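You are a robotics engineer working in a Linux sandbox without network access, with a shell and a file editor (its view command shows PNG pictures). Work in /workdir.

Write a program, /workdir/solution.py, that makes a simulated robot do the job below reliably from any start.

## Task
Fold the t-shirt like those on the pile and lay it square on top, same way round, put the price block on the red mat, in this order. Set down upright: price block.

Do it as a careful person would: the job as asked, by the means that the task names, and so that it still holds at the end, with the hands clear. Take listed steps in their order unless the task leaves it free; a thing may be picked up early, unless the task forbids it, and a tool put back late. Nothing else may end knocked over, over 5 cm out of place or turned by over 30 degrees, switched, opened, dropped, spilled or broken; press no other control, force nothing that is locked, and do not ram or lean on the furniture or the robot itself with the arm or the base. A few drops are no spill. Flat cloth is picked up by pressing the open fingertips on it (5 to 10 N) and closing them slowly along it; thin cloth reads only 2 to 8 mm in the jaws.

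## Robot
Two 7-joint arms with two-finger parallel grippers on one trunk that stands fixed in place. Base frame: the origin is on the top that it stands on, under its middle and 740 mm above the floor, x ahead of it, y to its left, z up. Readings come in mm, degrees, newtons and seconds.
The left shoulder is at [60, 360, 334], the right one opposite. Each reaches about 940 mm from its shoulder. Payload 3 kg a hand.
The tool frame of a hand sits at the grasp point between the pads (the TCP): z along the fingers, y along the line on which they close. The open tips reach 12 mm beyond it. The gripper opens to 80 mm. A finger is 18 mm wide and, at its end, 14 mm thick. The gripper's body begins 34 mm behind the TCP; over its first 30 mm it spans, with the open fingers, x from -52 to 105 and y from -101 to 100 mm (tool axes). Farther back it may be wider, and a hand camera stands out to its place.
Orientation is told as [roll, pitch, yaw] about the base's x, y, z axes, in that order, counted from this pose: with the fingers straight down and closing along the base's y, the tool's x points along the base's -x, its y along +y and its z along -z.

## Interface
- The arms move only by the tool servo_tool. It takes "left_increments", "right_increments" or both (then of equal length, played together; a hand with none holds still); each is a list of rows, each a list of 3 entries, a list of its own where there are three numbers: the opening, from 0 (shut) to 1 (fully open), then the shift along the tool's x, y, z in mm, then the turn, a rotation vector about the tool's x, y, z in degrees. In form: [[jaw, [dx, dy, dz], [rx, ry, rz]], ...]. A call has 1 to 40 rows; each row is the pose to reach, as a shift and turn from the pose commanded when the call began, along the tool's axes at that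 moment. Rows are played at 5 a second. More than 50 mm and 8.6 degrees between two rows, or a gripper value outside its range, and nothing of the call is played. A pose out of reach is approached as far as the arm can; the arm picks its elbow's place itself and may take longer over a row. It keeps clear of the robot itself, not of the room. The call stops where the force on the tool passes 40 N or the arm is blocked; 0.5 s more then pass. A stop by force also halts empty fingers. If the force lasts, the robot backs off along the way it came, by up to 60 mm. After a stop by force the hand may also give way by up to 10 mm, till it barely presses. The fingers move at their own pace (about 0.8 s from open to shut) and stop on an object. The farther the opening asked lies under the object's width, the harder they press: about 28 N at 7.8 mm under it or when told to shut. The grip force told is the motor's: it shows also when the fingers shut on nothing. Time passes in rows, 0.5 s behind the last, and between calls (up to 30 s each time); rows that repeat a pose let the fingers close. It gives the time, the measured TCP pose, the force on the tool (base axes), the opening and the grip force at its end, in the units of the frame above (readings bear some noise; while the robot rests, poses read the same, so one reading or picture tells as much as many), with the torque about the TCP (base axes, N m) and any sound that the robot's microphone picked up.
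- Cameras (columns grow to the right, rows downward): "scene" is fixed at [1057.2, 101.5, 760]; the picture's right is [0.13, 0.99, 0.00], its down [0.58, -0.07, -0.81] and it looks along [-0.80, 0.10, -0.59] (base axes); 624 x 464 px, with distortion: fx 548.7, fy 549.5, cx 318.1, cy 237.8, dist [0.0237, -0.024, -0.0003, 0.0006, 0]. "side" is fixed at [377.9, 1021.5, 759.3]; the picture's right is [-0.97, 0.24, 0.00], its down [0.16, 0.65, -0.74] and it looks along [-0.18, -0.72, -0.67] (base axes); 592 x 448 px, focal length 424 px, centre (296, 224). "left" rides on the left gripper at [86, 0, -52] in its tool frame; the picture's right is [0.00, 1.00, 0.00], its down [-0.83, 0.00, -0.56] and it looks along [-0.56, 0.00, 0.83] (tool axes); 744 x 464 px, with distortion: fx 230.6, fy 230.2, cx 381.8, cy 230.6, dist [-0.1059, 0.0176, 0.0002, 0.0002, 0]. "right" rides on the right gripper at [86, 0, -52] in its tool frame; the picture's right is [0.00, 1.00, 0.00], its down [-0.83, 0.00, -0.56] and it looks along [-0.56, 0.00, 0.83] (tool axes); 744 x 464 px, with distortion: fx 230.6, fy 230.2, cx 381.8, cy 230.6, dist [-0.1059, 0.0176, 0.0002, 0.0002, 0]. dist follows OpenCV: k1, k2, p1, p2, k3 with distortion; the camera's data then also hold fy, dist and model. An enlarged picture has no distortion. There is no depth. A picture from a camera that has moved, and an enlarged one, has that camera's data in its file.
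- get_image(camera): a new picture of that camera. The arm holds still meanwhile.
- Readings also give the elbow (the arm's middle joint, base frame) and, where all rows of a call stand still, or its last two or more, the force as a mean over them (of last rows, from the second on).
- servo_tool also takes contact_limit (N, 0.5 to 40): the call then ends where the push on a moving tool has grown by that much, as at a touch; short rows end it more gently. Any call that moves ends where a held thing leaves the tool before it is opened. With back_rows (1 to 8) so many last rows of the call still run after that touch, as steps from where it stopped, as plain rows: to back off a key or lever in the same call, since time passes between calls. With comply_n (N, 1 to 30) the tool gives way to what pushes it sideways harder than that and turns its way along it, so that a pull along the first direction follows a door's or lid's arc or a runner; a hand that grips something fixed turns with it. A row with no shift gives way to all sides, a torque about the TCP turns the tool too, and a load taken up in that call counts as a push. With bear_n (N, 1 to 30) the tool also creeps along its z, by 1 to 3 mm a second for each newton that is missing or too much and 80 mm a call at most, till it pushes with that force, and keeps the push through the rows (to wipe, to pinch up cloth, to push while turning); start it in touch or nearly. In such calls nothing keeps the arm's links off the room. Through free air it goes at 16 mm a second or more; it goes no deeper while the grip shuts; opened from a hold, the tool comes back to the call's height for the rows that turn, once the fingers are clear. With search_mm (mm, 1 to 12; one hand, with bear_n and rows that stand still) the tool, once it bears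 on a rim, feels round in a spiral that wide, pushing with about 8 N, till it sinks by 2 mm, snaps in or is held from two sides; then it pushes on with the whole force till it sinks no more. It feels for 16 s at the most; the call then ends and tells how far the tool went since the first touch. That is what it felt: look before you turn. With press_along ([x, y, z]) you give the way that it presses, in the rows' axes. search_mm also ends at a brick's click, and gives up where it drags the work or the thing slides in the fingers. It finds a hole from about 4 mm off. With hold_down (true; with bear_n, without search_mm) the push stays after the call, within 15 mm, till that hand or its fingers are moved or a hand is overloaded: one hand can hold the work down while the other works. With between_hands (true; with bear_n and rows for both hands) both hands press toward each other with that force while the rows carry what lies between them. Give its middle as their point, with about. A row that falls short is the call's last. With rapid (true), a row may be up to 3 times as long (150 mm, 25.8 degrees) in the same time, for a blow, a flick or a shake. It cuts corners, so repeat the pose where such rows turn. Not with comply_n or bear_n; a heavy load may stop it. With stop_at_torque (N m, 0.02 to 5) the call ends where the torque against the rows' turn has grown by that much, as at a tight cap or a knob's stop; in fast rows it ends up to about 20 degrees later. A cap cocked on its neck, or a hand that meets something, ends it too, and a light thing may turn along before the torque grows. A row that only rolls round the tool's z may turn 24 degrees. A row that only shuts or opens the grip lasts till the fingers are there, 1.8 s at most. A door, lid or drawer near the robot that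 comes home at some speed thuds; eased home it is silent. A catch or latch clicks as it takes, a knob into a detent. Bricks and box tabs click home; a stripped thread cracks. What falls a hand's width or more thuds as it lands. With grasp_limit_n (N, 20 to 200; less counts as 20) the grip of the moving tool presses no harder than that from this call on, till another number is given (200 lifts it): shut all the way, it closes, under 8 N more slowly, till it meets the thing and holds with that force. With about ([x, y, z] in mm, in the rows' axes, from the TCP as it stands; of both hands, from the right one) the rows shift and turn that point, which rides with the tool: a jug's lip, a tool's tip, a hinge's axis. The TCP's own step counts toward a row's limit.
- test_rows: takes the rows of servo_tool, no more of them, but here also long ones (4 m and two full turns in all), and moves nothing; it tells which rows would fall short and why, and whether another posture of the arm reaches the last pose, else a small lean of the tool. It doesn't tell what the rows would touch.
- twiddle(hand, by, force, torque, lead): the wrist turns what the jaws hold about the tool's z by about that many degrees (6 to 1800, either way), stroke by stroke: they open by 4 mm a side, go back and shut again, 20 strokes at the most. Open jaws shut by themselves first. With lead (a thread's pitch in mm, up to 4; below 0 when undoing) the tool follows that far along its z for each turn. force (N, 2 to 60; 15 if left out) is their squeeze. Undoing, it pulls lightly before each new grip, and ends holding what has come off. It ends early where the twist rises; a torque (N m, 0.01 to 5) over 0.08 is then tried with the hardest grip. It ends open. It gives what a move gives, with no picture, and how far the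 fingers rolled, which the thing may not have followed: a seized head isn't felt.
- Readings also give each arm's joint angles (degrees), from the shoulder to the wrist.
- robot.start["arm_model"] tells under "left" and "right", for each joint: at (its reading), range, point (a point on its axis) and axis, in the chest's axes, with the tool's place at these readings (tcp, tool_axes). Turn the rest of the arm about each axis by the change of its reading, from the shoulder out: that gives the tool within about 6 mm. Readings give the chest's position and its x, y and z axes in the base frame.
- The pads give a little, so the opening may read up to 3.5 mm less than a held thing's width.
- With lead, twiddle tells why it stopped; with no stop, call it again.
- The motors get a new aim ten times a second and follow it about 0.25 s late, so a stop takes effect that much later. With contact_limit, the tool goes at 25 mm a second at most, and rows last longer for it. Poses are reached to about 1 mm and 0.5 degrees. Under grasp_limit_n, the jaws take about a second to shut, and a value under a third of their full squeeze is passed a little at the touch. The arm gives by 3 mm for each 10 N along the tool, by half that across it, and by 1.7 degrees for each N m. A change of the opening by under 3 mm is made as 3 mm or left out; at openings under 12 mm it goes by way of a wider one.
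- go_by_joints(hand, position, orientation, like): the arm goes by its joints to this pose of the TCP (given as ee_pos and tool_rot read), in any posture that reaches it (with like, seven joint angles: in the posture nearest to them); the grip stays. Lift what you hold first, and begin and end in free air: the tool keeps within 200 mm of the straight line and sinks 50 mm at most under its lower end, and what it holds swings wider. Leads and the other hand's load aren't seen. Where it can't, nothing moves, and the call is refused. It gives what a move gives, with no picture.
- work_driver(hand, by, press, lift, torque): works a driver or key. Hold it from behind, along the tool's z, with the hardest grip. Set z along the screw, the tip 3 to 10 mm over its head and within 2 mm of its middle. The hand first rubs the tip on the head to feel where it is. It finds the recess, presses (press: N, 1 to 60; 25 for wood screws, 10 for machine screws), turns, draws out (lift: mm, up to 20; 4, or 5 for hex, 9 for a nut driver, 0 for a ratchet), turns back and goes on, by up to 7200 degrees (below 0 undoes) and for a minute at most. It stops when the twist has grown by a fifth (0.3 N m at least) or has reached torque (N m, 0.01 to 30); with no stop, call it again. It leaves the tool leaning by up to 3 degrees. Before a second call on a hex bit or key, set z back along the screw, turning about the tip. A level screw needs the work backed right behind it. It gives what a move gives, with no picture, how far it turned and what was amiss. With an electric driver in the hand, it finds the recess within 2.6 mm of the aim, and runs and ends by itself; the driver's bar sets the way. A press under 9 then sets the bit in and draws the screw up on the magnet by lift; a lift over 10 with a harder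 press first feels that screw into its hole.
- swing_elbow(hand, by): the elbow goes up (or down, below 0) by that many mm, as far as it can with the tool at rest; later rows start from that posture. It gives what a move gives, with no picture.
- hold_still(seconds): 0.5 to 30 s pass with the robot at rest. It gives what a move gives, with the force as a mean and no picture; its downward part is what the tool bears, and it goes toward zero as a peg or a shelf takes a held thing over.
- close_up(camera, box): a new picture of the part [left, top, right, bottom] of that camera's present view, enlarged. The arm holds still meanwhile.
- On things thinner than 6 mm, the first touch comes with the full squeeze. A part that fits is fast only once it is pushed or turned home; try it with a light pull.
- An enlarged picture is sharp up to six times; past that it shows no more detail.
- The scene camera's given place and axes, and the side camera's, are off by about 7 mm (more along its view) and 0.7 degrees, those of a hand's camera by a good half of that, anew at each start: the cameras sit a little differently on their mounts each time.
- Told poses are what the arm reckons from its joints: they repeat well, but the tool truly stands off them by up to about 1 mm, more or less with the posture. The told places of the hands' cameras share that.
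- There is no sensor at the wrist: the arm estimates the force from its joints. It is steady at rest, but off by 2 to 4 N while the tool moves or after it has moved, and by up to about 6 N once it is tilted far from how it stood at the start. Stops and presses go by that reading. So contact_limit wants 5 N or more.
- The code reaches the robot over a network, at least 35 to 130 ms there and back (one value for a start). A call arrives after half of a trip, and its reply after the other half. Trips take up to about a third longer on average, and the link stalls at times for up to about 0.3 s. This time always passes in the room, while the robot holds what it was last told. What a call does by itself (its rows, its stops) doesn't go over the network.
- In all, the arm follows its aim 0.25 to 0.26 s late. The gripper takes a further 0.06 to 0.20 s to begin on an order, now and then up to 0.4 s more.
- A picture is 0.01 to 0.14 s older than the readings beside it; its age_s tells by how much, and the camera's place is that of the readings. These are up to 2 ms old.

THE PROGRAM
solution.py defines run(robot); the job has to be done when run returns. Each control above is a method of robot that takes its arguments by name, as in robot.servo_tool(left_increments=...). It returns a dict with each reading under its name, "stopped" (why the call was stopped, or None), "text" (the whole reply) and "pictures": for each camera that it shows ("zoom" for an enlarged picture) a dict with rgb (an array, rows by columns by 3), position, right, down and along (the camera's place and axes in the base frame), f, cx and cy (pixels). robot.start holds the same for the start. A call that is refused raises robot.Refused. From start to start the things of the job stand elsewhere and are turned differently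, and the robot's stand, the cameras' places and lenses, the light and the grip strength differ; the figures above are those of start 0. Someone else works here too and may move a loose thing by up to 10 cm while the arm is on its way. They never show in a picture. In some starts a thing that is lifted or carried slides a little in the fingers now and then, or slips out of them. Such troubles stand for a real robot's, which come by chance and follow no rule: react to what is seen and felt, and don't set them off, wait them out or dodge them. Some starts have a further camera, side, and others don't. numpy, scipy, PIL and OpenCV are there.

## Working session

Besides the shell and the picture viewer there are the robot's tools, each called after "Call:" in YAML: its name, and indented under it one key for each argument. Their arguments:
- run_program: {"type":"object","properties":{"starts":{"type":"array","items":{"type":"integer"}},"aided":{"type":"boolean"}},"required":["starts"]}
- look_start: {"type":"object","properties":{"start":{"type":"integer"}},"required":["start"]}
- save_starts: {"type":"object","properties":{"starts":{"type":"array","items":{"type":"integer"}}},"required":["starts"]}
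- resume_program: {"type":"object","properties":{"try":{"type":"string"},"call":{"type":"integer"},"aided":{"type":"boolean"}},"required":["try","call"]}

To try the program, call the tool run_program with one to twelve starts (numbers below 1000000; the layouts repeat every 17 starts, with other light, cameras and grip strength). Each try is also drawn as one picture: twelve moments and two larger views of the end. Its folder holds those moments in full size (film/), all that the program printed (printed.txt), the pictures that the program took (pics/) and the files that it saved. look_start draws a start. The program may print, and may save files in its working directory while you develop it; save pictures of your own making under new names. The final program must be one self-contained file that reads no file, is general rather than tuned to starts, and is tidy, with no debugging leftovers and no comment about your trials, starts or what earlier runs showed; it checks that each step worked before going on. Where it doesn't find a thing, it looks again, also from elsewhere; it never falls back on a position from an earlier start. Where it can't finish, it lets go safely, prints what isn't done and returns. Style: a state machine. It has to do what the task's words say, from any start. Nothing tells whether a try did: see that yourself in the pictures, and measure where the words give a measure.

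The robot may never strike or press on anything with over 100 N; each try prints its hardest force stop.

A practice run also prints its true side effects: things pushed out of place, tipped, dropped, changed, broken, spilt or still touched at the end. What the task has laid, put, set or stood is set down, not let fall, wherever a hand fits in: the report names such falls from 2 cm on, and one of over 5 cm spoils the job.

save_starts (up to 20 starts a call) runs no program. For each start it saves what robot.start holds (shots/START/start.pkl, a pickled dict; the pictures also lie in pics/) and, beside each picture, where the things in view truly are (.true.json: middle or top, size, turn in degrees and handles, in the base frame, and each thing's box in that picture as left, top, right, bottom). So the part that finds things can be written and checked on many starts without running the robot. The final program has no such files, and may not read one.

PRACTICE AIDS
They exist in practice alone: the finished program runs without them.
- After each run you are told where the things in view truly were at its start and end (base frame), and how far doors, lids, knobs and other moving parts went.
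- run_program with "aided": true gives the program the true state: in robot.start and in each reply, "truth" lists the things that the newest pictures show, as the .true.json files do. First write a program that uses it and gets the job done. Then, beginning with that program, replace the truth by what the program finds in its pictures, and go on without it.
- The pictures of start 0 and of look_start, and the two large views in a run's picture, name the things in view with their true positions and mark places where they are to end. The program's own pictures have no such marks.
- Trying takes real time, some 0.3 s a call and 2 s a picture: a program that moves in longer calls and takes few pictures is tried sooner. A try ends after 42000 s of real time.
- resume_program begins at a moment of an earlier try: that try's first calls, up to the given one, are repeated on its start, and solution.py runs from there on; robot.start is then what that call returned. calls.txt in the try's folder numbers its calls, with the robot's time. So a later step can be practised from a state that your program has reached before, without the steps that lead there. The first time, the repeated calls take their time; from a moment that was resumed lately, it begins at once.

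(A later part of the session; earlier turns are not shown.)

```bash
cd /workdir; cat src/00_head.py src/10_arm.py src/20_body.py src/30_picture.py
```

```text
"""Fold a crumpled t-shirt, lay it on the pile, then put the price block on the red mat.

Lengths are in mm and angles in degrees, in the robot's base frame, unless said otherwise.
"""
import itertools

import cv2
import numpy as np
from scipy import ndimage, optimize
from scipy.spatial.transform import Rotation

HANDS = ("left", "right")
SIDE = {"left": 1, "right": -1}
OTHER = {"left": "right", "right": "left"}
UP = np.array([0.0, 0.0, 1.0])
POINTING_DOWN = np.diag([-1.0, 1.0, -1.0])


class Setback(Exception):
    """A step did not work out; the state machine decides how to go on."""


def unit(v):
    v = np.asarray(v, float)
    return v / (np.linalg.norm(v) + 1e-12)


def heading(v):
    return float(np.degrees(np.arctan2(v[1], v[0])))


def direction(angle):
    return np.array([np.cos(np.radians(angle)), np.sin(np.radians(angle))])


def leftward(v):
    return np.array([-v[1], v[0]])


def wrap(angle, period=360.0):
    return (angle + period / 2) % period - period / 2


def at(xy, z):
    return np.array([xy[0], xy[1], z], float)


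def turn(axis, angle):
    return Rotation.from_rotvec(unit(axis) * np.radians(angle)).as_matrix()


def tool(yaw, pitch=0.0, roll=0.0):
    """Tool axes. The camera faces `yaw`; a positive pitch swings the fingers toward the camera."""
    return Rotation.from_euler("xyz", [roll, pitch, yaw], degrees=True).as_matrix() @ POINTING_DOWN


def tool_angles(axes):
    return Rotation.from_matrix(axes @ POINTING_DOWN).as_euler("xyz", degrees=True)


# ---------------------------------------------------------------------------- arm model

class Arm:
    """Kinematics and a sphere model of one arm; all methods take a batch of postures."""

    def __init__(self, model, chest, chest_axes):
        frame = np.array(chest_axes, float).T
        self.zero = np.array(model["at"], float)
        self.low, self.high = np.array(model["range"], float).T
        self.points = np.array(model["point"]) @ frame.T + chest
        self.axes = np.array([unit(a) for a in model["axis"]]) @ frame.T
        self.tcp = frame @ model["tcp"] + chest
        self.tool_axes = Rotation.from_matrix(frame @ np.array(model["tool_axes"]).T).as_matrix()
        self.cross = np.array([np.cross(np.eye(3), a) for a in self.axes])
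        self.base = self.points[0, :2]
        self._place_spheres()

    def _place_spheres(self):
        p, a = self.points, self.axes
        upper = p[2] - p[1]
        fore = a[4] * ((p[4] - p[3]) @ a[4])

        def in_tool(x, y, z):
            return self.tcp + self.tool_axes @ [x, y, z]

        spheres = [(0, at(self.base, 60), 76), (0, at(self.base - [55, 0], 20), 88), (0, at(self.base, 140), 66),
                   (1, at(self.base, 220), 72), (1, p[1] + 55 * a[1], 68), (1, p[1] - 55 * a[1], 68),
                   (2, p[1] + 0.35 * upper, 68), (2, p[1] + 0.6 * upper, 60), (3, p[1] + 0.85 * upper, 62),
                   (3, p[3] + 48 * a[3], 60), (3, p[3] - 48 * a[3], 60),
                   (4, p[4] - 0.85 * fore, 62), (4, p[4] - 0.65 * fore, 58), (5, p[4] - 0.45 * fore, 66)]
        for s in (-1, 1):
            spheres += [(5, p[4] - 0.22 * fore + s * 45 * a[5], 48), (5, p[4] + s * 42 * a[5], 56)]
        spheres += [(6, in_tool(0, 0, -245), 50), (6, in_tool(0, 0, -190), 50), (7, in_tool(0, 0, -130), 62)]
        self.first_hand_sphere = len(spheres)
        spheres += [(7, in_tool(0, y, -66), 34) for y in (-78, -40, 0, 40, 78)]
        spheres += [(7, in_tool(-35, 0, -55), 22), (7, in_tool(50, 0, -62), 18), (7, in_tool(88, 0, -54), 20),
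                    (7, in_tool(0, 0, -18), 17)]
        self.link = np.array([s[0] for s in spheres])
        self.centres = np.array([s[1] for s in spheres])
        self.radii = np.array([s[2] for s in spheres], float)

    def _links(self, q):
        angle = np.radians(q - self.zero)[:, :, None, None]
        spin = np.eye(3) + np.sin(angle) * self.cross + (1 - np.cos(angle)) * (self.cross @ self.cross)
        shift = self.points - np.einsum("njab,jb->nja", spin, self.points)
        rot, pos = np.empty((len(q), 8, 3, 3)), np.zeros((len(q), 8, 3))
        rot[:, 0] = np.eye(3)
        for j in range(7):
            pos[:, j + 1] = pos[:, j] + np.einsum("nab,nb->na", rot[:, j], shift[:, j])
            rot[:, j + 1] = rot[:, j] @ spin[:, j]
        return rot, pos

    def pose(self, q):
        rot, pos = self._links(q)
        return rot[:, 7] @ self.tcp + pos[:, 7], rot[:, 7] @ self.tool_axes

    def spheres(self, q):
        rot, pos = self._links(q)
        return np.einsum("nsab,sb->nsa", rot[:, self.link], self.centres) + pos[:, self.link]

    def step(self, q, position, axes, limit=25.0):
        """One least-squares step toward a pose, as the servo takes it; also gives the miss before it."""
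        rot, pos = self._links(q)
        tcp = rot[:, 7] @ self.tcp + pos[:, 7]
        joint_axes = np.einsum("njab,jb->nja", rot[:, :7], self.axes)
        joint_points = np.einsum("njab,jb->nja", rot[:, :7], self.points) + pos[:, :7]
        jac = np.concatenate([np.cross(joint_axes, tcp[:, None] - joint_points) / 300, joint_axes], 2)
        twist = Rotation.from_matrix(axes @ (rot[:, 7] @ self.tool_axes).transpose(0, 2, 1)).as_rotvec()
        error = np.concatenate([(position - tcp) / 300, twist], 1)
        gram = jac.transpose(0, 2, 1) @ jac + 1e-4 * np.eye(6)
        dq = np.degrees(jac @ np.linalg.solve(gram, error[:, :, None]))[:, :, 0]
        dq *= np.minimum(1, limit / (np.abs(dq).max(1, keepdims=True) + 1e-9))
        return np.clip(q + dq, self.low, self.high), 300 * np.linalg.norm(error, axis=1)

    def seeds(self, position):
        """Postures from which to search for a pose: the elbow up, and swung to either side."""
        sign = np.sign(self.axes[0, 2])
        bearing = sign * heading(position[:2] - self.base)
        return np.array([[bearing + swing, -15, -swing, 135, wrist, 55, -45] for swing, wrist in
                         ((0, 0), (-30, 0), (30, 0), (-60, 0), (60, 0), (-30, 70), (30, -70))], float)

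    def solve(self, q, position, axes):
        """Postures that reach the poses, found from the postures q, and by how much they miss."""
        q = np.clip(q, self.low, self.high)
        now = self.pose(q)[1]
        local = now.transpose(0, 2, 1) @ axes
        roll = np.degrees(np.arctan2(local[:, 1, 0] - local[:, 0, 1], local[:, 0, 0] + local[:, 1, 1]))
        middle = (self.low[6] + self.high[6]) / 2
        q[:, 6] = middle + wrap(q[:, 6] + roll * np.sign(self.axes[6] @ self.tool_axes[:, 2]) - middle)
        for _ in range(14):
            q, miss = self.step(q, position, axes)
        return q, miss

    def follow(self, q, positions, axes):
        """Postures along paths of poses (batch by row), and the worst miss on each."""
        postures = []
        for k in range(positions.shape[1]):
            q, _ = self.step(q, positions[:, k], axes[:, k])
            q, _ = self.step(q, positions[:, k], axes[:, k])
            postures.append(q)
        postures = np.stack(postures, 1)
        reached = self.pose(postures.reshape(-1, 7))[0].reshape(positions.shape)
        return postures, np.linalg.norm(reached - positions, axis=2).max(1)


class Room:
    """Clearances of the arms from themselves, the trunk, the walls, the table and the things on it."""

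    TRUNK = np.array([[0, 0, 15, 46], [25, 0, 80, 32], [-20, 0, 80, 36], [-75, 0, 80, 36]]
                     + [[-0.22 * z, 0, z, 22] for z in range(120, 1000, 40)], float)

    def __init__(self, arms):
        self.arms = arms
        self.back_wall = -200.0
        self.side_walls = [-730.0, 1100.0]
        self.things = np.zeros((0, 4))
        self.front_edge = np.inf

    def clearance(self, hand, q):
        """Least free distance of each posture; near a joint's limit, a degree counts as 3 mm."""
        arm = self.arms[hand]
        centres, radii = arm.spheres(q), arm.radii
        moving, wrist = arm.link >= 2, arm.link >= 5
        c, r = centres[:, moving], radii[moving]
        fixed = np.vstack([self.TRUNK, self.things])
        gaps = [(np.linalg.norm(c[:, :, None] - fixed[:, :3], axis=3) - r[:, None] - fixed[:, 3]).min((1, 2)),
                (c[:, :, 0] - r).min(1) - self.back_wall,
                (c[:, :, 1] - r).min(1) - self.side_walls[0],
                self.side_walls[1] - (c[:, :, 1] + r).max(1),
                3 * (np.hypot(np.maximum(c[:, :-1, 0] - self.front_edge, 0), np.maximum(c[:, :-1, 2], 0)) - r[:-1]).min(1),
                3 * np.minimum(q - arm.low, arm.high - q).min(1)]
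        foot = arm.link <= 1
        own = np.linalg.norm(centres[:, wrist, None] - centres[:, None, foot], axis=3)
        gaps.append((own - radii[wrist, None] - radii[foot]).min((1, 2)))
        return np.min(gaps, 0)

    def between(self, q):
        """Least free distance between the two arms, for postures that are taken together."""
        left, right = self.arms["left"], self.arms["right"]
        a, b = left.spheres(q["left"]), right.spheres(q["right"])
        square = (a ** 2).sum(2)[:, :, None] + (b ** 2).sum(2)[:, None] - 2 * a @ b.transpose(0, 2, 1)
        return (np.sqrt(np.maximum(square, 0)) - left.radii[:, None] - right.radii).min((1, 2))


# ---------------------------------------------------------------------------- motion

class Way:
    """A waypoint of one hand. What is left out stays as it was; `step` is the travel per row."""

    def __init__(self, position=None, axes=None, jaw=None, step=45.0, rows=1):
        self.position = None if position is None else np.array(position, float)
        self.axes, self.jaw, self.step, self.rows = axes, jaw, step, rows


def filled(ways, position, axes, jaw):
    """The waypoints with nothing left out."""
    full = []
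    for way in ways:
        position = position if way.position is None else way.position
        axes = axes if way.axes is None else way.axes
        jaw = jaw if way.jaw is None else way.jaw
        full.append(Way(position, axes, jaw, way.step, way.rows))
    return full


def rows_needed(a, b, step=None, spin=7.5):
    angle = np.degrees(Rotation.from_matrix(a.axes.T @ b.axes).magnitude())
    return int(np.ceil(max(np.linalg.norm(b.position - a.position) / (step or b.step), angle / spin, 1)))


def sampled(ways, counts):
    """Positions, axes and openings of the rows that lead through the waypoints, from the first on."""
    positions, axes, jaws = [], [], []
    for a, b, count in zip(ways, ways[1:], counts):
        share = np.arange(1, count + 1)[:, None] / count
        twist = Rotation.from_matrix(a.axes.T @ b.axes).as_rotvec()
        positions.append(a.position + share * (b.position - a.position))
        axes.append(a.axes @ Rotation.from_rotvec(share * twist).as_matrix())
        jaws += [b.jaw] * count
    return np.concatenate(positions), np.concatenate(axes), jaws


class Plan:
    """For each hand that takes part: the option chosen, its waypoints and the posture to begin in."""

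    def __init__(self, option, ways, posture, clearance):
        self.option, self.ways, self.posture, self.clearance = option, ways, posture, clearance


class Body:
    """The robot's two arms: readings, planned moves and pictures."""

    AMPLE = 35.0

    def __init__(self, robot):
        self.robot = robot
        self.reading = dict(robot.start)
        chest = np.array(self.reading["chest position"], float)
        self.arms = {h: Arm(robot.start["arm_model"][h], chest, self.reading["chest axes"]) for h in HANDS}
        self.room = Room(self.arms)
        self.jaw = {h: 1.0 if self.gap(h) > 20 else 0.0 for h in HANDS}
        self.aim = {h: None for h in HANDS}

    def position(self, hand):
        return np.array(self.reading[hand + "_ee_pos"], float)

    def axes(self, hand):
        roll, pitch, yaw = self.reading[hand + "_tool_rot"]
        return tool(yaw, pitch, roll)

    def posture(self, hand):
        return np.array(self.reading[hand + "_joint angles"], float)

    def gap(self, hand):
        return self.reading[hand + "_finger_gap"]

    def force(self, hand):
        return np.array(self.reading[hand + "_contact_force"], float)

    def here(self, hand):
        """The pose last commanded; after a stop, the measured one."""
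        position, axes = self.aim[hand] or (self.position(hand), self.axes(hand))
        return Way(position, axes, self.jaw[hand])

    def call(self, control, **arguments):
        reply = getattr(self.robot, control)(**arguments)
        self.reading.update(reply)
        return reply

    def picture(self, camera):
        return Picture(self.call("get_image", camera=camera)["pictures"][camera])

    def wait(self, seconds):
        self.call("hold_still", seconds=seconds)

    def move(self, ways, **options):
        """Plays the hands' waypoints in step with each other; gives the reason if it was stopped."""
        length = max(len(w) for w in ways.values())
        full = {}
        for hand, given in ways.items():
            now = self.here(hand)
            full[hand] = [now] + filled(list(given) + [Way()] * (length - len(given)), now.position, now.axes, now.jaw)
        counts = [max(max(rows_needed(w[k], w[k + 1]), w[k + 1].rows) for w in full.values()) for k in range(length)]
        paths = {hand: sampled(w, counts) for hand, w in full.items()}
        for first in range(0, sum(counts), 40):
            rows = {}
            for hand, (positions, axes, jaws) in paths.items():
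                now, part = self.here(hand), slice(first, first + 40)
                shifts = (positions[part] - now.position) @ now.axes
                turns = Rotation.from_matrix(now.axes.T @ axes[part]).as_rotvec(degrees=True)
                rows[hand + "_increments"] = [[float(j), s.tolist(), t.tolist()]
                                              for j, s, t in zip(jaws[part], shifts, turns)]
                self.aim[hand], self.jaw[hand] = (positions[part][-1], axes[part][-1]), jaws[part][-1]
            stopped = self.call("servo_tool", **rows, **options)["stopped"]
            for hand in paths:
                if stopped or "bear_n" in options or np.linalg.norm(self.aim[hand][0] - self.position(hand)) > 8:
                    self.aim[hand] = None
            if stopped:
                return stopped
        return None

    def plan(self, options, costs=None, placed=(), others=None):
        """Picks, for each hand, the list of waypoints and the posture that keep clearest.

        Hands in `placed` go on from where they are; the others begin at their first waypoint in any posture.
        A hand that takes no part stays where it is, or in the posture given in `others`.
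        """
        full = {}
        for hand, lists in options.items():
            now = self.here(hand)
            full[hand] = [filled(([now] if hand in placed else ways[:1]) + list(ways), now.position, now.axes, now.jaw)
                          for ways in lists]
        everything = [ways for lists in full.values() for ways in lists]
        counts = [max(rows_needed(w[k], w[k + 1], 50.0, 15.0) for w in everything) for k in range(len(everything[0]) - 1)]
        ranked = {}
        for hand in HANDS:
            if hand in full:
                ranked[hand] = self._rank(hand, full[hand], counts, (costs or {}).get(hand), hand in placed)
            else:
                still = (others or {}).get(hand, self.posture(hand))
                ranked[hand] = [(0.0, self.AMPLE, None, np.tile(still, (sum(counts), 1)))]
        best = None
        for pair in itertools.product(*ranked.values()):
            cost = sum(entry[0] for entry in pair)
            if best is not None and min(entry[1] for entry in pair) - cost <= best[0]:
                continue
            clear = min(self.room.between({h: e[3] for h, e in zip(HANDS, pair)}).min(), *(e[1] for e in pair))
            if best is None or clear - cost > best[0]:
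                best = (clear - cost, clear, dict(zip(HANDS, pair)))
        chosen = {hand: best[2][hand] for hand in options}
        return Plan({h: e[2] for h, e in chosen.items()}, {h: options[h][e[2]] for h, e in chosen.items()},
                    {h: e[3][0] for h, e in chosen.items()}, best[1])

    def _rank(self, hand, lists, counts, costs, placed):
        arm = self.arms[hand]
        paths = [sampled(ways, counts) for ways in lists]
        seeds = self.posture(hand)[None] if placed else arm.seeds(lists[0][0].position)
        index = np.repeat(np.arange(len(lists)), len(seeds))
        positions, axes = np.array([p[0] for p in paths])[index], np.array([p[1] for p in paths])[index]
        q = np.tile(seeds, (len(lists), 1))
        if not placed:
            q, _ = arm.solve(q, positions[:, 0], axes[:, 0])
        postures, miss = arm.follow(q, positions, axes)
        clear = self.room.clearance(hand, postures.reshape(-1, 7)).reshape(len(index), -1).min(1)
        jerk = np.abs(np.diff(postures, axis=1)).max((1, 2), initial=0.0)
        clear = np.minimum(clear, self.AMPLE) - np.where(miss > 3, 50 + miss, 0) - 2 * np.maximum(jerk - 18, 0)
        cost = 0.02 * np.abs(postures[:, 0] - self.posture(hand)).max(1)
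        if costs is not None:
            cost = cost + np.array(costs, float)[index]
        return [(cost[i], clear[i], index[i], postures[i]) for i in np.argsort(cost - clear)[:24]]

    def _sweep(self, hand, a, b, other, floor):
        """By how much the way by the joints between two postures is tighter than its ends."""
        q = np.linspace(a, b, 16)
        clear = np.minimum(self.room.clearance(hand, q), self.room.between({hand: q, OTHER[hand]: other[None]}))
        clear = np.minimum(clear, 2 * (self.arms[hand].pose(q)[0][:, 2] - floor) + self.AMPLE)
        return clear.min() - np.clip(min(clear[0], clear[-1]), 0, self.AMPLE - 15)

    def _route(self, hand, now, goal, other):
        """The postures that lead from one to another with the most room, and the margin that they leave."""
        arm = self.arms[hand]
        if np.abs(goal - now).max() < 1.5:
            return 0.0, []
        ends = arm.pose(np.array([now, goal]))[0]
        floor = min(ends[:, 2].min(), 130)
        best = (self._sweep(hand, now, goal, other, floor), [goal])
        if best[0] > -6:
            return best
        lifted = [arm.solve(q[None].copy(), at(p + 60 * unit(at(p[:2] - arm.base, 0)), max(p[2] + 100, 280)),
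                            arm.pose(q[None])[1])[0][0] for q, p in zip((now, goal), ends)]
        rest = self.rest_posture(hand)
        for stops in ([lifted[0]], [lifted[1]], lifted, [rest], [lifted[0], rest, lifted[1]]):
            chain = [now] + stops + [goal]
            margin = min(self._sweep(hand, a, b, other, floor) for a, b in zip(chain, chain[1:]))
            if margin > best[0]:
                best = (margin, stops + [goal])
            if margin > -6:
                break
        return best

    def rest_posture(self, hand):
        """The arm straight ahead of its own base, the hand high and clear of the middle."""
        arm = self.arms[hand]
        position = at(arm.base + [400, 0], 360)
        return arm.solve(arm.seeds(position)[:1], position, tool(0))[0][0]

    def travel(self, goals):
        """Takes arms by their joints to postures, one at a time, in an order that leaves them room."""
        goals = {h: goals.get(h) for h in HANDS}
        orders = [[(a, goals[a]), (b, goals[b])] for a, b in (HANDS, HANDS[::-1])]
        orders += [[(b, self.rest_posture(b))] + order for order, b in zip(orders, HANDS[::-1])]
        orders += [[(a, self.rest_posture(a))] + order for order, a in zip(orders[2:], HANDS)]
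        best = None
        for order in orders:
            postures, margin, legs = {h: self.posture(h) for h in HANDS}, 0.0, []
            for hand, goal in order:
                if goal is not None and (goals[hand] is not None or self.jaw[hand] > 0):
                    room, stops = self._route(hand, postures[hand], goal, postures[OTHER[hand]])
                    postures[hand], margin, legs = goal, min(margin, room), legs + [(hand, q) for q in stops]
            if best is None or margin > best[0]:
                best = (margin, legs)
            if margin > -6:
                break
        for hand, q in best[1]:
            position, axes = (value[0] for value in self.arms[hand].pose(q[None]))
            self.aim[hand] = None
            try:
                stopped = self.call("go_by_joints", hand=hand, position=position.tolist(),
                                    orientation=tool_angles(axes).tolist(), like=q.tolist())["stopped"]
            except self.robot.Refused as refusal:
                print("REFUSED", refusal)
                stopped = self.move({hand: [Way(position, axes)]})
            if stopped:
                raise Setback("the %s arm was stopped: %s" % (hand, stopped))

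    def rest(self, *hands):
        self.travel({hand: self.rest_posture(hand) for hand in hands})

    def begin(self, plan):
        self.travel(plan.posture)
# ---------------------------------------------------------------------------- pictures

class Picture:
    """A picture with its camera's geometry."""

    def __init__(self, data):
        self.rgb = np.asarray(data["rgb"])
        self.position = np.array(data["position"], float)
        self.frame = np.array([data["right"], data["down"], data["along"]], float)
        self.focal = np.array([data["f"], data.get("fy", data["f"])])
        self.centre = np.array([data["cx"], data["cy"]])
        self.dist = np.array(data.get("dist", np.zeros(5)), float)

    def project(self, points):
        """Pixels of points; those behind the camera or far off its axis land outside the picture."""
        local = (np.asarray(points, float) - self.position) @ self.frame.T
        depth = np.maximum(local[..., 2], 1e-3)
        x, y = local[..., 0] / depth, local[..., 1] / depth
        r2 = x * x + y * y
        k1, k2, p1, p2, k3 = self.dist
        scale = 1 + r2 * (k1 + r2 * (k2 + r2 * k3))
        bent = np.stack([x * scale + 2 * p1 * x * y + p2 * (r2 + 2 * x * x),
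                         y * scale + p1 * (r2 + 2 * y * y) + 2 * p2 * x * y], -1)
        widest = 1.5 * ((self.centre / self.focal) ** 2).sum()
        return np.where((r2 < widest)[..., None], bent * self.focal + self.centre, -1e4)

    def rays(self, pixels):
        matrix = np.array([[self.focal[0], 0, self.centre[0]], [0, self.focal[1], self.centre[1]], [0, 0, 1]])
        flat = cv2.undistortPointsIter(np.array(pixels, float).reshape(-1, 1, 2), matrix, self.dist, None, None,
                                       (cv2.TERM_CRITERIA_COUNT, 30, 0))[:, 0]
        rays = np.column_stack([flat, np.ones(len(flat))]) @ self.frame
        return rays / np.linalg.norm(rays, axis=1, keepdims=True)
```

```bash
cd /workdir; cat dev/devtools.py dev/x.py; echo ------; cat dev/e11.py; echo -----; cat dev/fake.py dev/fake9.py dev/lib.py dev/view.py dev/tops.py
```

```text
import time, pickle, builtins
def print(*a,**k):
    with open("dev.txt","a") as f: builtins.print(*a,file=f)
class Logged:
    def __init__(self, robot):
        self._r = robot; self.start = robot.start; self.Refused = robot.Refused; self.n=0; self.t=robot.start["clock"]
    def __getattr__(self, name):
        def call(**kw):
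            t=time.time()
            r = getattr(self._r, name)(**kw)
            self.n+=1
            with open("log.pkl", "ab") as f: pickle.dump((name, kw, {k: v for k, v in r.items() if k != "pictures"}), f)
            if "clock" in r and name not in ("get_image","close_up"):
                hs=[h for h in HANDS if h+"_increments" in kw or kw.get("hand")==h]
                print("  #%d %s t=%.0f (+%.1f, real %.0f)"%(self.n,name[:5],r["clock"],r["clock"]-self.t,time.time()-t), *["%s %s %s F%s gap %s/%s"%(h[0].upper(),np.round(r[h+"_ee_pos"]).astype(int).tolist(),np.round(r[h+"_tool_rot"]).astype(int).tolist(),np.round(r[h+"_contact_force"]).astype(int).tolist(),r[h+"_finger_gap"],r[h+"_grip_force"]) for h in hs], "STOP "+r["stopped"] if r["stopped"] else "")
            self.t=r.get("clock",self.t)
            return r
        return call
def tshirt(b):
    t=[t for t in b.reading["truth"] if t["name"]=="yellow t-shirt"][0]
    print("  truth",*[np.array(t[k]).astype(int).tolist() for k in ("own_corners","neck","top_z")],t["lies_open"])
    return t
def topview(b,hand="left",xy=(270,0),z=440):
    b.rest(OTHER[hand])
    p=b.plan({hand:[[Way(at(np.array(xy)+[42,0],z),tool(0,34),1.0)]]}); b.begin(p)
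    if b.jaw[hand]<1: b.move({hand:[Way(jaw=1.0)]})
    b.picture(hand); return tshirt(b)
def handle(b,grips,paths,jaw=0.45,z0=24,pitches=(0,20,-20,35),bear=7,pics=(),release=True,ends=None):
    """grips: hand->(xy,closing heading); paths: hand->[(pos,spin,step)]"""
    opts,costs={},{}
    for h,(xy,cl) in grips.items():
        opts[h],costs[h]=[],[]
        for yaw in (cl-90,cl+90):
            for p0 in pitches:
                for p1 in (ends or pitches):
                    n=len(paths[h]); R=tool(yaw,p0)
                    w=[Way(at(xy,z0+60),R,jaw),Way(at(xy,z0-8))]
                    for i,(pos,spin,step) in enumerate(paths[h]):
                        w.append(Way(pos,tool(yaw+spin,p0+(p1-p0)*(i+1)/n),step=step))
                    opts[h].append(w); costs[h].append(0.4*abs(p0)+0.2*abs(p1))
    p=b.plan(opts,costs); print("plan",round(p.clearance),{h:[np.round(tool_angles(w[k].axes)).tolist() for k in (0,-1)] for h,w in p.ways.items()})
    b.begin(p)
    b.move({h:[Way(at(g[0],z0+20),jaw=jaw),Way(at(g[0],z0),step=20)] for h,g in grips.items()})
    b.move({h:[Way(rows=6)] for h in grips},bear_n=bear)
    b.move({h:[Way(jaw=jaw*0.5),Way(jaw=0),Way(jaw=0)] for h in grips},bear_n=bear)
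    cuts=[0]+list(pics)+[n]
    for a,c in zip(cuts,cuts[1:]):
        if c>a:
            b.move({h:w[2+a:2+c] for h,w in p.ways.items()}); b.picture("scene"); tshirt(b)
            if "side" in b.robot.start["pictures"]: b.picture("side")
    if release: b.move({h:[Way(jaw=0.5,rows=3),Way(b.here(h).position+[0,0,110])] for h in grips})
    return p
def back(s,tilt,yaw=0): return turn(UP,yaw)@turn([0,1,0],tilt)@tool(-90*s)
def look(b):
    b.picture("scene"); t=tshirt(b)
    if "side" in b.robot.start["pictures"]: b.picture("side")
    return t
def pileview(b,xy):
    p=b.plan({"left":[[Way(at(np.array(xy)+42*direction(a),400),tool(a,34),1.0)] for a in (0,45,90)]}); b.begin(p); b.picture("left"); tshirt(b)
def halffold(b,edge,mid,w,near,drag=90,tilt=85,zg=0,over=8):
    xg=edge+18; end=near+drag+over
    def ways(s):
        y=mid+s*w; c=(xg+drag+end)/2; r=(xg+drag-end)/2
        out=[Way([xg+35,y,zg+25],back(s,tilt),1.0),Way([xg,y,zg],step=20),Way([xg+drag-5,y,50],back(s,58),step=25)]
        for a,tl in ((35,50),(65,40),(90,30),(115,20),(145,15)):
            out.append(Way([c+r*np.cos(np.radians(a)),y,25+0.78*r*np.sin(np.radians(a))],back(s,tl),step=30))
        return out+[Way([end,y,45],back(s,12),step=20),Way(jaw=0.5,rows=3),Way([end+10,y,85],back(s,25)),Way([end+80,y,160])]
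    p=b.plan({h:[ways(s)] for h,s in SIDE.items()}); print("plan",round(p.clearance)); b.begin(p)
    b.move({h:[Way(jaw=1.0),w_[1]] for h,w_ in p.ways.items()}); b.picture("left"); look(b)
    b.move({h:[Way(jaw=0,rows=3)] for h in HANDS})
    b.move({h:w_[2:6] for h,w_ in p.ways.items()}); look(b)
    b.move({h:w_[6:] for h,w_ in p.ways.items()}); look(b)
def transfer(b,fold,pile,L=229,tilt=30,endtilt=35):
    a=pile["yaw"]-90; u=direction(a); c=np.array(pile["centre"][:2]); front=c+u*L/2; top=62
    zt=12*np.cos(np.radians(tilt))+54*np.sin(np.radians(tilt))
    opts=[]
    for s in (1,-1):
        R=back(s,tilt); g=at(fold+[-12,0],zt-1)
        def P(d,z): return at(front+u*d,top+z)
        opts.append([Way(g+[45,0,70],R,1.0),Way(g+[40,0,4]),Way(g,step=15),Way(g+[-40,0,120],back(s,15)),Way(at(fold+[-70,60],330),back(s,0)),Way([360,420,360],back(s,0,a)),Way(P(-150,290)),
           Way(P(-205,235),back(s,10,a),step=25),Way(P(-150,195),back(s,20,a),step=20),Way(P(-75,125),back(s,30,a),step=20),Way(P(-18,32),back(s,endtilt,a),step=20)])
    p=b.plan({"left":opts}); print("plan",round(p.clearance),p.option); b.begin(p); w=p.ways["left"]
    b.move({"left":[Way(jaw=1.0)]+w[1:3]}); look(b)
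    b.move({"left":[Way(jaw=0,rows=3)]})
    b.move({"left":w[3:5]}); look(b)
    b.move({"left":w[5:8]}); look(b)
    b.move({"left":w[8:]}); look(b)
    b.move({"left":[Way(jaw=0.6,rows=3),Way(b.here("left").position+at(u*50,30),step=15),Way(b.here("left").position+at(u*70,150))]})
    pileview(b,c)
def spin_to(b,holder,tip,want):
    p=b.position(holder); d=wrap(want-heading(tip-p))
    arm=b.arms[holder]; q=b.posture(holder)[6]; s=np.sign(arm.axes[6]@UP)
    opts=[x for x in (d,d-360,d+360) if arm.low[6]+8<q+s*x<arm.high[6]-8] or [np.clip(q+s*d,arm.low[6]+8,arm.high[6]-8)*s-q*s]
    d=min(opts,key=abs); print("spin",round(d))
    R=b.axes(holder); n=int(abs(d)//20)+1
    b.move({holder:[Way(axes=turn(UP,d*(i+1)/n)@R) for i in range(n)]+[Way(rows=4)]})
def air(b,holder,idx,inward=0,up=12):
    g=OTHER[holder]; s=SIDE[holder]
    b.picture(holder); t=look(b); tip=np.array(t["own_corners"][idx])
    spin_to(b,holder,tip,-90*s)
    p=b.plan({g:[[Way([360,-260*s,260],tool(90*s,-75),1.0)]]}); b.begin(p)
    b.picture(g); t=look(b); tip=np.array(t["own_corners"][idx])
    a=heading(b.position(holder)-tip)
    a=90*s+np.clip(wrap(a-90*s),-30,30)
    goal=tip+at(direction(a)*inward,up)
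    R=tool(a,-80)
    b.move({g:[Way(goal-90*R[:,2],R,0.8),Way(goal,step=25)]}); b.picture(g)
    b.move({g:[Way(jaw=0,rows=3)]})
    return g,a
def spread(b,edge,w=190):
    b.rest("right"); b.rest("left"); b.picture("scene"); b.picture("right")
    t=topview(b); b.rest("left"); c=np.array(t["own_corners"][3])[:2]; out=unit(c-np.array(t["centre"])[:2]); c=c+8*out
    hang=np.array([360,-90,690.])
    opts=[[Way(at(c,100),tool(heading(out)+d),0.5),Way(at(c,15)),Way(at(c,200)),Way(hang)] for d in (0,180,45,-45,135,-135)]
    p=b.plan({"right":opts},{"right":[0,0,10,10,10,10]}); print("pick",p.clearance,p.option); b.begin(p)
    b.move({"right":[Way(at(c,30),jaw=0.5),Way(at(c,14.5),step=8)]})
    b.move({"right":[Way(jaw=0,rows=3)]})
    b.move({"right":p.ways["right"][2:]+[Way(rows=3)]})
    g,a=air(b,"right",2)
    b.move({"right":[Way([edge-40,-w,440]),Way()],"left":[Way([edge-40,w,440],tool(a)),Way()]}); look(b)
    opts={h:[[Way([edge-5,s*w,340]),Way([edge-80,s*w,265],step=30),Way([edge-140,s*165,170],turn([0,1,0],tl)@b.axes(h),step=30),Way([edge-190,s*145,55],step=30),Way(jaw=0.6,rows=2),Way([edge-120,s*145,170])] for tl in (0,20,35)] for h,s in SIDE.items()}
    p=b.plan(opts,{h:[0,3,6] for h in HANDS},placed=HANDS); print("lay",p.clearance,p.option)
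    b.move(p.ways)
    return topview(b)
def hemlay(b,t,edge,off=24,low=True,hx=None):
    c=np.array(t["own_corners"])[:2,:2]; c=c[np.argsort(-c[:,1])]
    u=unit(c[0]-c[1]); n=leftward(u)
    if n@(np.array(t["centre"][:2])-c[0])<0: n=-n
    g={"left":c[0]-22*u+off*n,"right":c[1]+22*u+off*n}; w=136; hx=hx or edge-372+off
    opts={}; costs={}
    for h,s in SIDE.items():
        yaw=-90*s+wrap(heading(u)-90); opts[h]=[]; costs[h]=[]
        for tl in (25,32):
          for pi in (0,12):
            R=back(s,0); y=s*w
            ws=[Way(at(g[h],84),tool(yaw),0.4),Way(at(g[h],16)),Way([edge-70,(y+g[h][1])/2,180]),Way([edge-90,y,330],R),Way([edge-40,y,470]),Way([edge+70,y,450])]
            T=turn([0,1,0],tl)@tool(-90*s,pi)
            ws+=[Way([edge+60,y,250]),Way([edge+10,y,90]),Way([edge-100,y,70],T,step=35)] if low else [Way([edge+50,y,370]),Way([edge-80,y,300],T),Way([edge-220,y,190],step=35)]
            ws+=[Way([hx,y,22+0.4*tl],T,step=30),Way(jaw=0.5,rows=3),Way([hx+15,y,60],turn([0,1,0],40)@tool(-90*s,pi)),Way([hx+140,y,130])]
            opts[h].append(ws); costs[h].append(0.3*tl+0.3*pi)
    p=b.plan(opts,costs); print("hem",p.clearance,p.option); b.begin(p)
    b.move({h:[Way(at(g[h],44),jaw=0.4),Way(at(g[h],22),step=20)] for h in HANDS})
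    b.move({h:[Way(rows=4)] for h in HANDS},bear_n=7)
    b.move({h:[Way(jaw=0.2),Way(jaw=0),Way(jaw=0)] for h in HANDS},bear_n=7)
    b.move({h:w_[2:6] for h,w_ in p.ways.items()}); look(b)
    b.move({h:w_[6:] for h,w_ in p.ways.items()})
    return topview(b)
def sidefold(b,s,t,half=95):
    c=np.array(t["own_corners"])[:2,:2]; c=c[np.argsort(-c[:,1])]; neck=np.array(t["neck"][:2]); m=c.mean(0)
    v=leftward(unit(c[1]-c[0])); v=unit(v+unit(neck-m)); u=leftward(v)*s; own="left" if s>0 else "right"
    def run_(): pass
    pts={OTHER[own]:(32,135),own:(305,160)}
    return m,v
def fold_side(b,s,m,v,half=95):
    u=leftward(v)*s; own="left" if s>0 else "right"
    pts={OTHER[own]:(35,135),own:(310,162)}
    g={h:(m+a*v+d*u,heading(u)) for h,(a,d) in pts.items()}; paths={}
    for h,(a,d) in pts.items():
        r=d-half+4
        paths[h]=[(at(m+a*v+u*(half-4+r*np.cos(k)),18+0.85*r*np.sin(k)+(8 if i==5 else 0)),0,20) for i,k in enumerate(np.radians([30,60,90,120,150,180]))]
    handle(b,g,paths,jaw=0.4,z0=22,pitches=(0,-15,15),ends=(0,-15,15))
------
def spread2(b,edge,w=185):
    b.rest(*HANDS); b.picture("scene"); b.picture("right")
    t=topview(b); b.rest("left"); c=np.array(t["own_corners"][3])[:2]; out=unit(c-np.array(t["centre"])[:2]); c=c+8*out
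    hang=np.array([360,-90,690.])
    opts=[[Way(at(c,100),tool(heading(out)+d),0.5),Way(at(c,15)),Way(at(c,200)),Way(hang)] for d in (0,180,45,-45,135,-135)]
    p=b.plan({"right":opts},{"right":[0,0,10,10,10,10]}); print("pick",p.clearance,p.option); b.begin(p)
    b.move({"right":[Way(at(c,30),jaw=0.5),Way(at(c,14.5),step=8)]})
    b.move({"right":[Way(jaw=0,rows=2)]})
    b.move({"right":p.ways["right"][2:]+[Way(rows=3)]})
    g,a=air(b,"right",2)
    opts={}; costs={}
    for h,s in SIDE.items():
        R0=tool(a) if h==g else b.axes(h); opts[h]=[]; costs[h]=[]
        for tw in ((0,) if h==g else (0,-35,35,-70,70)):
            for tl in (0,20,35):
                R=turn(UP,tw)@R0; T=turn([0,1,0],tl)@R
                opts[h].append([Way([340,s*w,450],R),Way([215,s*w,400],T),Way([215,s*w,345]),Way([290,s*w,255],step=30),Way([edge-70,s*w,150],R,step=30),Way([edge-25,s*(w-10),40],step=30),Way(jaw=0.6,rows=2),Way([edge-25,s*w,170])]); costs[h].append(0.2*abs(tw)+0.1*tl)
    p=b.plan(opts,costs,placed=HANDS); print("lay",p.clearance,p.option)
    b.move({h:w_[:1] for h,w_ in p.ways.items()}); look(b)
    b.move({h:w_[1:] for h,w_ in p.ways.items()})
    return topview(b)
def hemlay3(b,t,edge,mode,low):
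    c=np.array(t["own_corners"])[:2,:2]; c=c[np.argsort(-c[:,1])]
    u=unit(c[0]-c[1]); n=leftward(u)
    if n@(np.array(t["centre"][:2])-c[0])<0: n=-n
    a=wrap(heading(u)-90); opts={}; costs={}; hem=edge-378
    for h,s in SIDE.items():
        k=c[0 if s>0 else 1]; opts[h]=[]; costs[h]=[]
        for t0 in ((10,25) if mode=="along" else (0,10)):
          for tl in (15,25,35):
            if mode=="along":
                g=k-s*20*u+14*n; y=s*131; R=tool(0); G=tool(a,t0); T=tool(0,tl); zt=22; g2=g-s*4*u; hx=hem+14
                tail=[Way([hx,y,22],T,step=25),Way(jaw=0.35,rows=3),Way([hx+5,y,55],tool(0,40)),Way([hx+140,y,130])]
            else:
                g=g2=k-s*22*u+22*n; y=s*134; R=back(s,0); G=back(s,t0,a); T=back(s,tl); zt=22+0.3*t0; hx=hem+26
                tail=[Way([hx,y,22+0.4*tl],T,step=25),Way(jaw=0.4,rows=3),Way([hx+10,y,62],back(s,40)),Way([hx+140,y,130])]
            ws=[Way(at(g,60),G,0.4),Way(at(g2,zt)),Way([edge-130,(y+g[1])/2,170]),Way([edge-90,y,330],R),Way([edge-40,y,470]),Way([edge+60,y,450])]
            ws+=[Way([edge+60,y,250]),Way([edge+10,y,80]),Way([edge-100,y,45],T,step=35)] if low else [Way([edge+45,y,380]),Way([edge-110,y,320],T),Way([edge-260,y,190],step=35)]
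            opts[h].append(ws+tail); costs[h].append(0.2*tl+(t0 if mode!="along" else 0))
    p=b.plan(opts,costs); print("hem",p.clearance,p.option); b.begin(p)
    b.move({h:[Way(at(w[0].position,w[1].position[2]+20),jaw=0.4),Way(at(w[0].position,w[1].position[2]),step=20)] for h,w in p.ways.items()})
    b.move({h:[Way(rows=5)] for h in HANDS},bear_n=7)
    b.move({h:[Way(b.position(h)+at(w[1].position-w[0].position,0)*f,jaw=j) for f,j in ((0.5,0.2),(1,0))] for h,w in p.ways.items()},bear_n=7)
    b.move({h:w_[2:6] for h,w_ in p.ways.items()}); look(b)
    b.move({h:w_[6:] for h,w_ in p.ways.items()})
    return topview(b)
def fold_side2(b,s,t,m,v,tilt,half=93):
    u=leftward(v)*s; own="left" if s>0 else "right"
    tips=np.array(t["own_corners"])[2:,:2]; dt=((tips-m)@u).max()
    pts={OTHER[own]:(38,157-13),own:(300,max(150,min((dt+120)/2,175)))}
    opts={}; costs={}
    for h,(a,d) in pts.items():
        r=d-half+3; opts[h]=[]; costs[h]=[]
        for yaw in (0,180):
            for p1 in (0,-15,15):
                def R(lean): return turn(at(v,0),-s*lean)@tool(heading(v)+yaw,p1)
                # lean>0: fingers point inward
                t0,t1=((10,-tilt) if tilt else (0,0))
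                g=m+a*v+d*u
                ws=[Way(at(g,70),R(t0),0.4),Way(at(g,22+0.3*t0))]
                for i,k in enumerate(np.radians([30,60,90,120,150,180])):
                    ws.append(Way(at(m+a*v+u*(half-3+r*np.cos(k)),18+0.85*r*np.sin(k)+(6+0.3*tilt if i>=4 else 0)),R(t0+(t1-t0)*(i+1)/6),step=20))
                e=ws[-1].position
                ws+=[Way(e+[0,0,0.15*tilt],jaw=0.45,rows=3),Way(e+at(-u*(25 if h!=own else 0),4+0.15*tilt),step=12),Way(e+at(-u*25+v*25,100))]
                opts[h].append(ws); costs[h].append(0.3*abs(p1))
    p=b.plan(opts,costs); print("side",p.clearance,p.option); b.begin(p)
    b.move({h:[Way(w[1].position+[0,0,20],jaw=0.4),Way(w[1].position,step=20)] for h,w in p.ways.items()})
    b.move({h:[Way(rows=5)] for h in HANDS},bear_n=7)
    b.move({h:[Way(jaw=0.2),Way(jaw=0)] for h in HANDS},bear_n=7)
    b.move({h:w_[2:] for h,w_ in p.ways.items()})
def run(robot):
    robot=Logged(robot); b=Body(robot)
    key=int(round(tshirt(b)["centre"][0]*1000+tshirt(b)["centre"][1]))
    edge,mode,low,tilt={232913:(430,"along",True,0),216910:(480,"along",False,25),183939:(430,"across",True,25),247948:(480,"across",False,0),241034:(430,"along",True,25),146008:(430,"across",True,0)}[key]; print("variant",edge,mode,low,tilt)
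    b.room.front_edge=edge
    t=spread2(b,edge)
    t=hemlay3(b,t,edge,mode,low)
    m,v=sidefold(b,1,t)
    fold_side2(b,1,t,m,v,tilt); t=topview(b); fold_side2(b,-1,t,m,v,tilt)
    topview(b)
-----
"""Kinematic stand-in for the robot, to catch crashes and clearance trouble offline."""
import pickle, json, sys, os, numpy as np
class Refused(Exception): pass
class Fake:
    Refused=Refused
    def __init__(s,G,n,truth=None):
        s.G=G; s.start=pickle.load(open(f'/workdir/shots/{n}/start.pkl','rb'))
        s.start['truth']=json.load(open(f'/workdir/shots/{n}/pics/000_scene.true.json'))['things']
        s.arms={h:G['Arm'](s.start['arm_model'][h],np.array(s.start['chest position']),s.start['chest axes']) for h in G['HANDS']}
        s.room=G['Room'](s.arms); s.q={h:np.array(s.start[h+'_joint angles']) for h in s.arms}; s.jaw={h:1.0 for h in s.arms}; s.t=0; s.hook=truth
    def read(s):
        r=dict(s.start); r['clock']=s.t; r['stopped']=None
        for h,a in s.arms.items():
            p,R=a.pose(s.q[h][None]); r[h+'_ee_pos']=p[0].tolist(); r[h+'_tool_rot']=s.G['tool_angles'](R[0]).tolist(); r[h+'_joint angles']=s.q[h].tolist(); r[h+'_finger_gap']=max(4,80*s.jaw[h])
        if s.hook: s.hook(s,r)
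        return r
    def check(s,qs):
        n=max(len(v) for v in qs.values()); full={h:qs.get(h,np.tile(s.q[h],(n,1))) for h in s.arms}
        c={h:s.room.clearance(h,qs[h]).min() for h in qs}; c['between']=s.room.between(full).min()
        if min(c.values())<10: print('     !! clearance',{k:round(v) for k,v in c.items()})
        for h in qs: s.q[h]=qs[h][-1]
    def servo_tool(s,**kw):
        Rot=s.G['Rotation']; qs={}
        for h,a in s.arms.items():
            rows=kw.get(h+'_increments')
            if not rows: continue
            p,R=a.pose(s.q[h][None]); P=np.array([p[0]+R[0]@r[1] for r in rows]); A=np.array([R[0]@Rot.from_rotvec(r[2],degrees=True).as_matrix() for r in rows])
            q,m=a.follow(s.q[h][None],P[None],A[None]); qs[h]=q[0]; s.jaw[h]=rows[-1][0]; n=len(rows)
            if m[0]>4: print('     !! miss',h,m[0])
        s.check(qs); s.t+=0.2*n+0.5; return s.read()
    def go_by_joints(s,hand,position,orientation,like):
        s.check({hand:np.linspace(s.q[hand],like,20)}); s.t+=3; return s.read()
    def get_image(s,camera): r=s.read(); r["pictures"]=s.start["pictures"]; return r
    def close_up(s,camera,box): r=s.read(); r['pictures']={'zoom':s.start['pictures'][camera]}; return r
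    def hold_still(s,seconds): s.t+=seconds; return s.read()
if __name__=='__main__':
    G={}; exec(open('/workdir/solution.py').read(),G); os.chdir('/tmp')
    def hook(s,r):
        held=[h for h in s.arms if s.jaw[h]==0 and r[h+'_ee_pos'][2]>300]
        if held:
            p=np.array(r[held[0]+'_ee_pos']); sd=G['SIDE'][held[0]]
            t=dict(r['truth'][0]); t['own_corners']=[(p+[0,-70*sd,-d]).tolist() for d in (290,430,420,0)]; r['truth']=[t]
    f=Fake(G,int(sys.argv[1]),hook)
    if len(sys.argv)>2: f.start["truth"][0].update(eval(sys.argv[2]))
    G["run"](f)
from fake import *
G={}; exec(open('/workdir/solution.py').read(),G); os.chdir('/tmp'); G['print']=print
n=int(sys.argv[1]); edge=int(sys.argv[2]); st={'k':0,'was':False}
def hook(s,r):
    t=dict(r['truth'][0]); r['truth']=[t]
    both=all(j==0 for j in s.jaw.values())
    if st['was'] and not both: st['k']+=1
    st['was']=both
    if s.jaw['right']==0 and st['k']==0:
        p=np.array(r['right_ee_pos']); t['own_corners']=[(p+[0,70,-d]).tolist() for d in (290,430,420,0)]
    elif st['k']==1: t['own_corners']=[[190,100,0],[235,-190,0],[400,0,0],[400,0,0]]; t['centre']=[330,0,0]
    elif st['k']>=2: t['own_corners']=[[edge-372,157,0],[edge-372,-157,0],[400,0,0],[400,0,0]]; t['neck']=[edge+20,0,0]; t['corners']=[[400,70,0],[400,-100,0],[190,0,0],[190,0,0]]
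f=Fake(G,n,hook); f.room.front_edge=edge
if len(sys.argv)>3: st['k']=int(sys.argv[3]); hook(f,f.start); f.start['clock']=5; f.start['truth'][0]['corners']=[[400,70,0],[400,-100,0],[190,0,0],[190,0,0]]
G['run'](f)
import glob,pickle,json,sys,os
exec("".join(open(f).read() for f in sorted(glob.glob('/workdir/src/[0-8]*.py'))))
def arms_of(n=8):
    s=pickle.load(open(f'/workdir/shots/{n}/start.pkl','rb'))
    return {h:Arm(s['arm_model'][h],np.array(s['chest position']),s['chest axes']) for h in HANDS}
def why(room,hand,q):
    self=room; arm=room.arms[hand]; q=np.atleast_2d(q)
    centres, radii = arm.spheres(q), arm.radii
    moving, wrist = arm.link >= 2, arm.link >= 5
    c, r = centres[:, moving], radii[moving]
    fixed = np.vstack([self.TRUNK, self.things])
    foot = arm.link <= 1
    own = np.linalg.norm(centres[:, wrist, None] - centres[:, None, foot], axis=3)
    return {k:int(v.min()) for k,v in dict(trunk=(np.linalg.norm(c[:, :, None] - fixed[:, :3], axis=3) - r[:, None] - fixed[:, 3]),back=(c[:, :, 0] - r) - self.back_wall,
      side=(c[:, :, 1] - r) - self.side_walls[0],table=3 * (centres[:, :-1, 2] - radii[:-1])[:, moving[:-1]],joint=3 * np.minimum(q - arm.low, arm.high - q),own=own - radii[wrist, None] - radii[foot]).items()}
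def readlog(run):
    out=[]
    with open(glob.glob('/workdir/runs/'+run+'*/log.pkl')[0],'rb') as f:
        while True:
            try: out.append(pickle.load(f))
            except EOFError: return out
"""view.py RUN idx... : tiles pictures; a suffix o makes a top view of the table"""
import sys,glob
from geo import *
ims=[]; n=3; sc=0.75; box=(0,540,-290,290); z=0; res=1.2
for a in sys.argv[1:]:
    if '=' in a: exec(a); continue
    if not a[0].isdigit() or '_start' in a: d=sorted(glob.glob('/workdir/runs/'+a.lstrip('r')+'*'))[-1]; continue
    o=a.endswith('o'); k=a.rstrip('o')
    for f in sorted(glob.glob(d+'/pics/%03d_*.png'%int(k))):
        p=load(f)
        im=grid(ortho(p,*box,z,res),box[0],box[2],res) if o else cv2.resize(p['rgb'],None,fx=sc,fy=sc,interpolation=cv2.INTER_AREA).copy()
        cv2.putText(im,d.split('/')[-1][4:]+' '+f.split('/')[-1][:-4],(5,im.shape[0]-8),0,0.5,(255,0,255),2); ims.append(im)
save('/tmp/s.png',tile(ims,min(n,len(ims))))
"""tops.py RUN [k=v]: the straight-down wrist pictures of each start of a run, as top views"""
import sys,glob
from geo import *
res=2.0; box=(0,540,-290,290); sel=None; n=None; z=0; only=None
for a in sys.argv[2:]: exec(a)
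rows=[]
for d in sorted(glob.glob('/workdir/runs/'+sys.argv[1]+'_*')):
    if only and int(d.split('start')[-1]) not in only: continue
    fs=[f for f in sorted(glob.glob(d+'/pics/*_left.png')+glob.glob(d+'/pics/*_right.png'))]
    ps=[(f,load(f)) for f in fs]; ps=[(f,p) for f,p in ps if p['along'][2]<-0.98 and abs(p['position'][1])<150]
    if sel: ps=[ps[i] for i in sel if -len(ps)<=i<len(ps)]
    ims=[]
    for f,p in ps:
        im=grid(ortho(p,*box,z,res),box[0],box[2],res); cv2.putText(im,d.split('start')[-1]+' '+f.split('/')[-1][:3],(5,im.shape[0]-8),0,0.5,(255,0,255),2); ims.append(im)
    rows.append(ims)
m=max(map(len,rows))
save('/tmp/s.png',tile([im for r in rows for im in r+[np.zeros((2,2,3),np.uint8)]*(m-len(r))],n or m))
```

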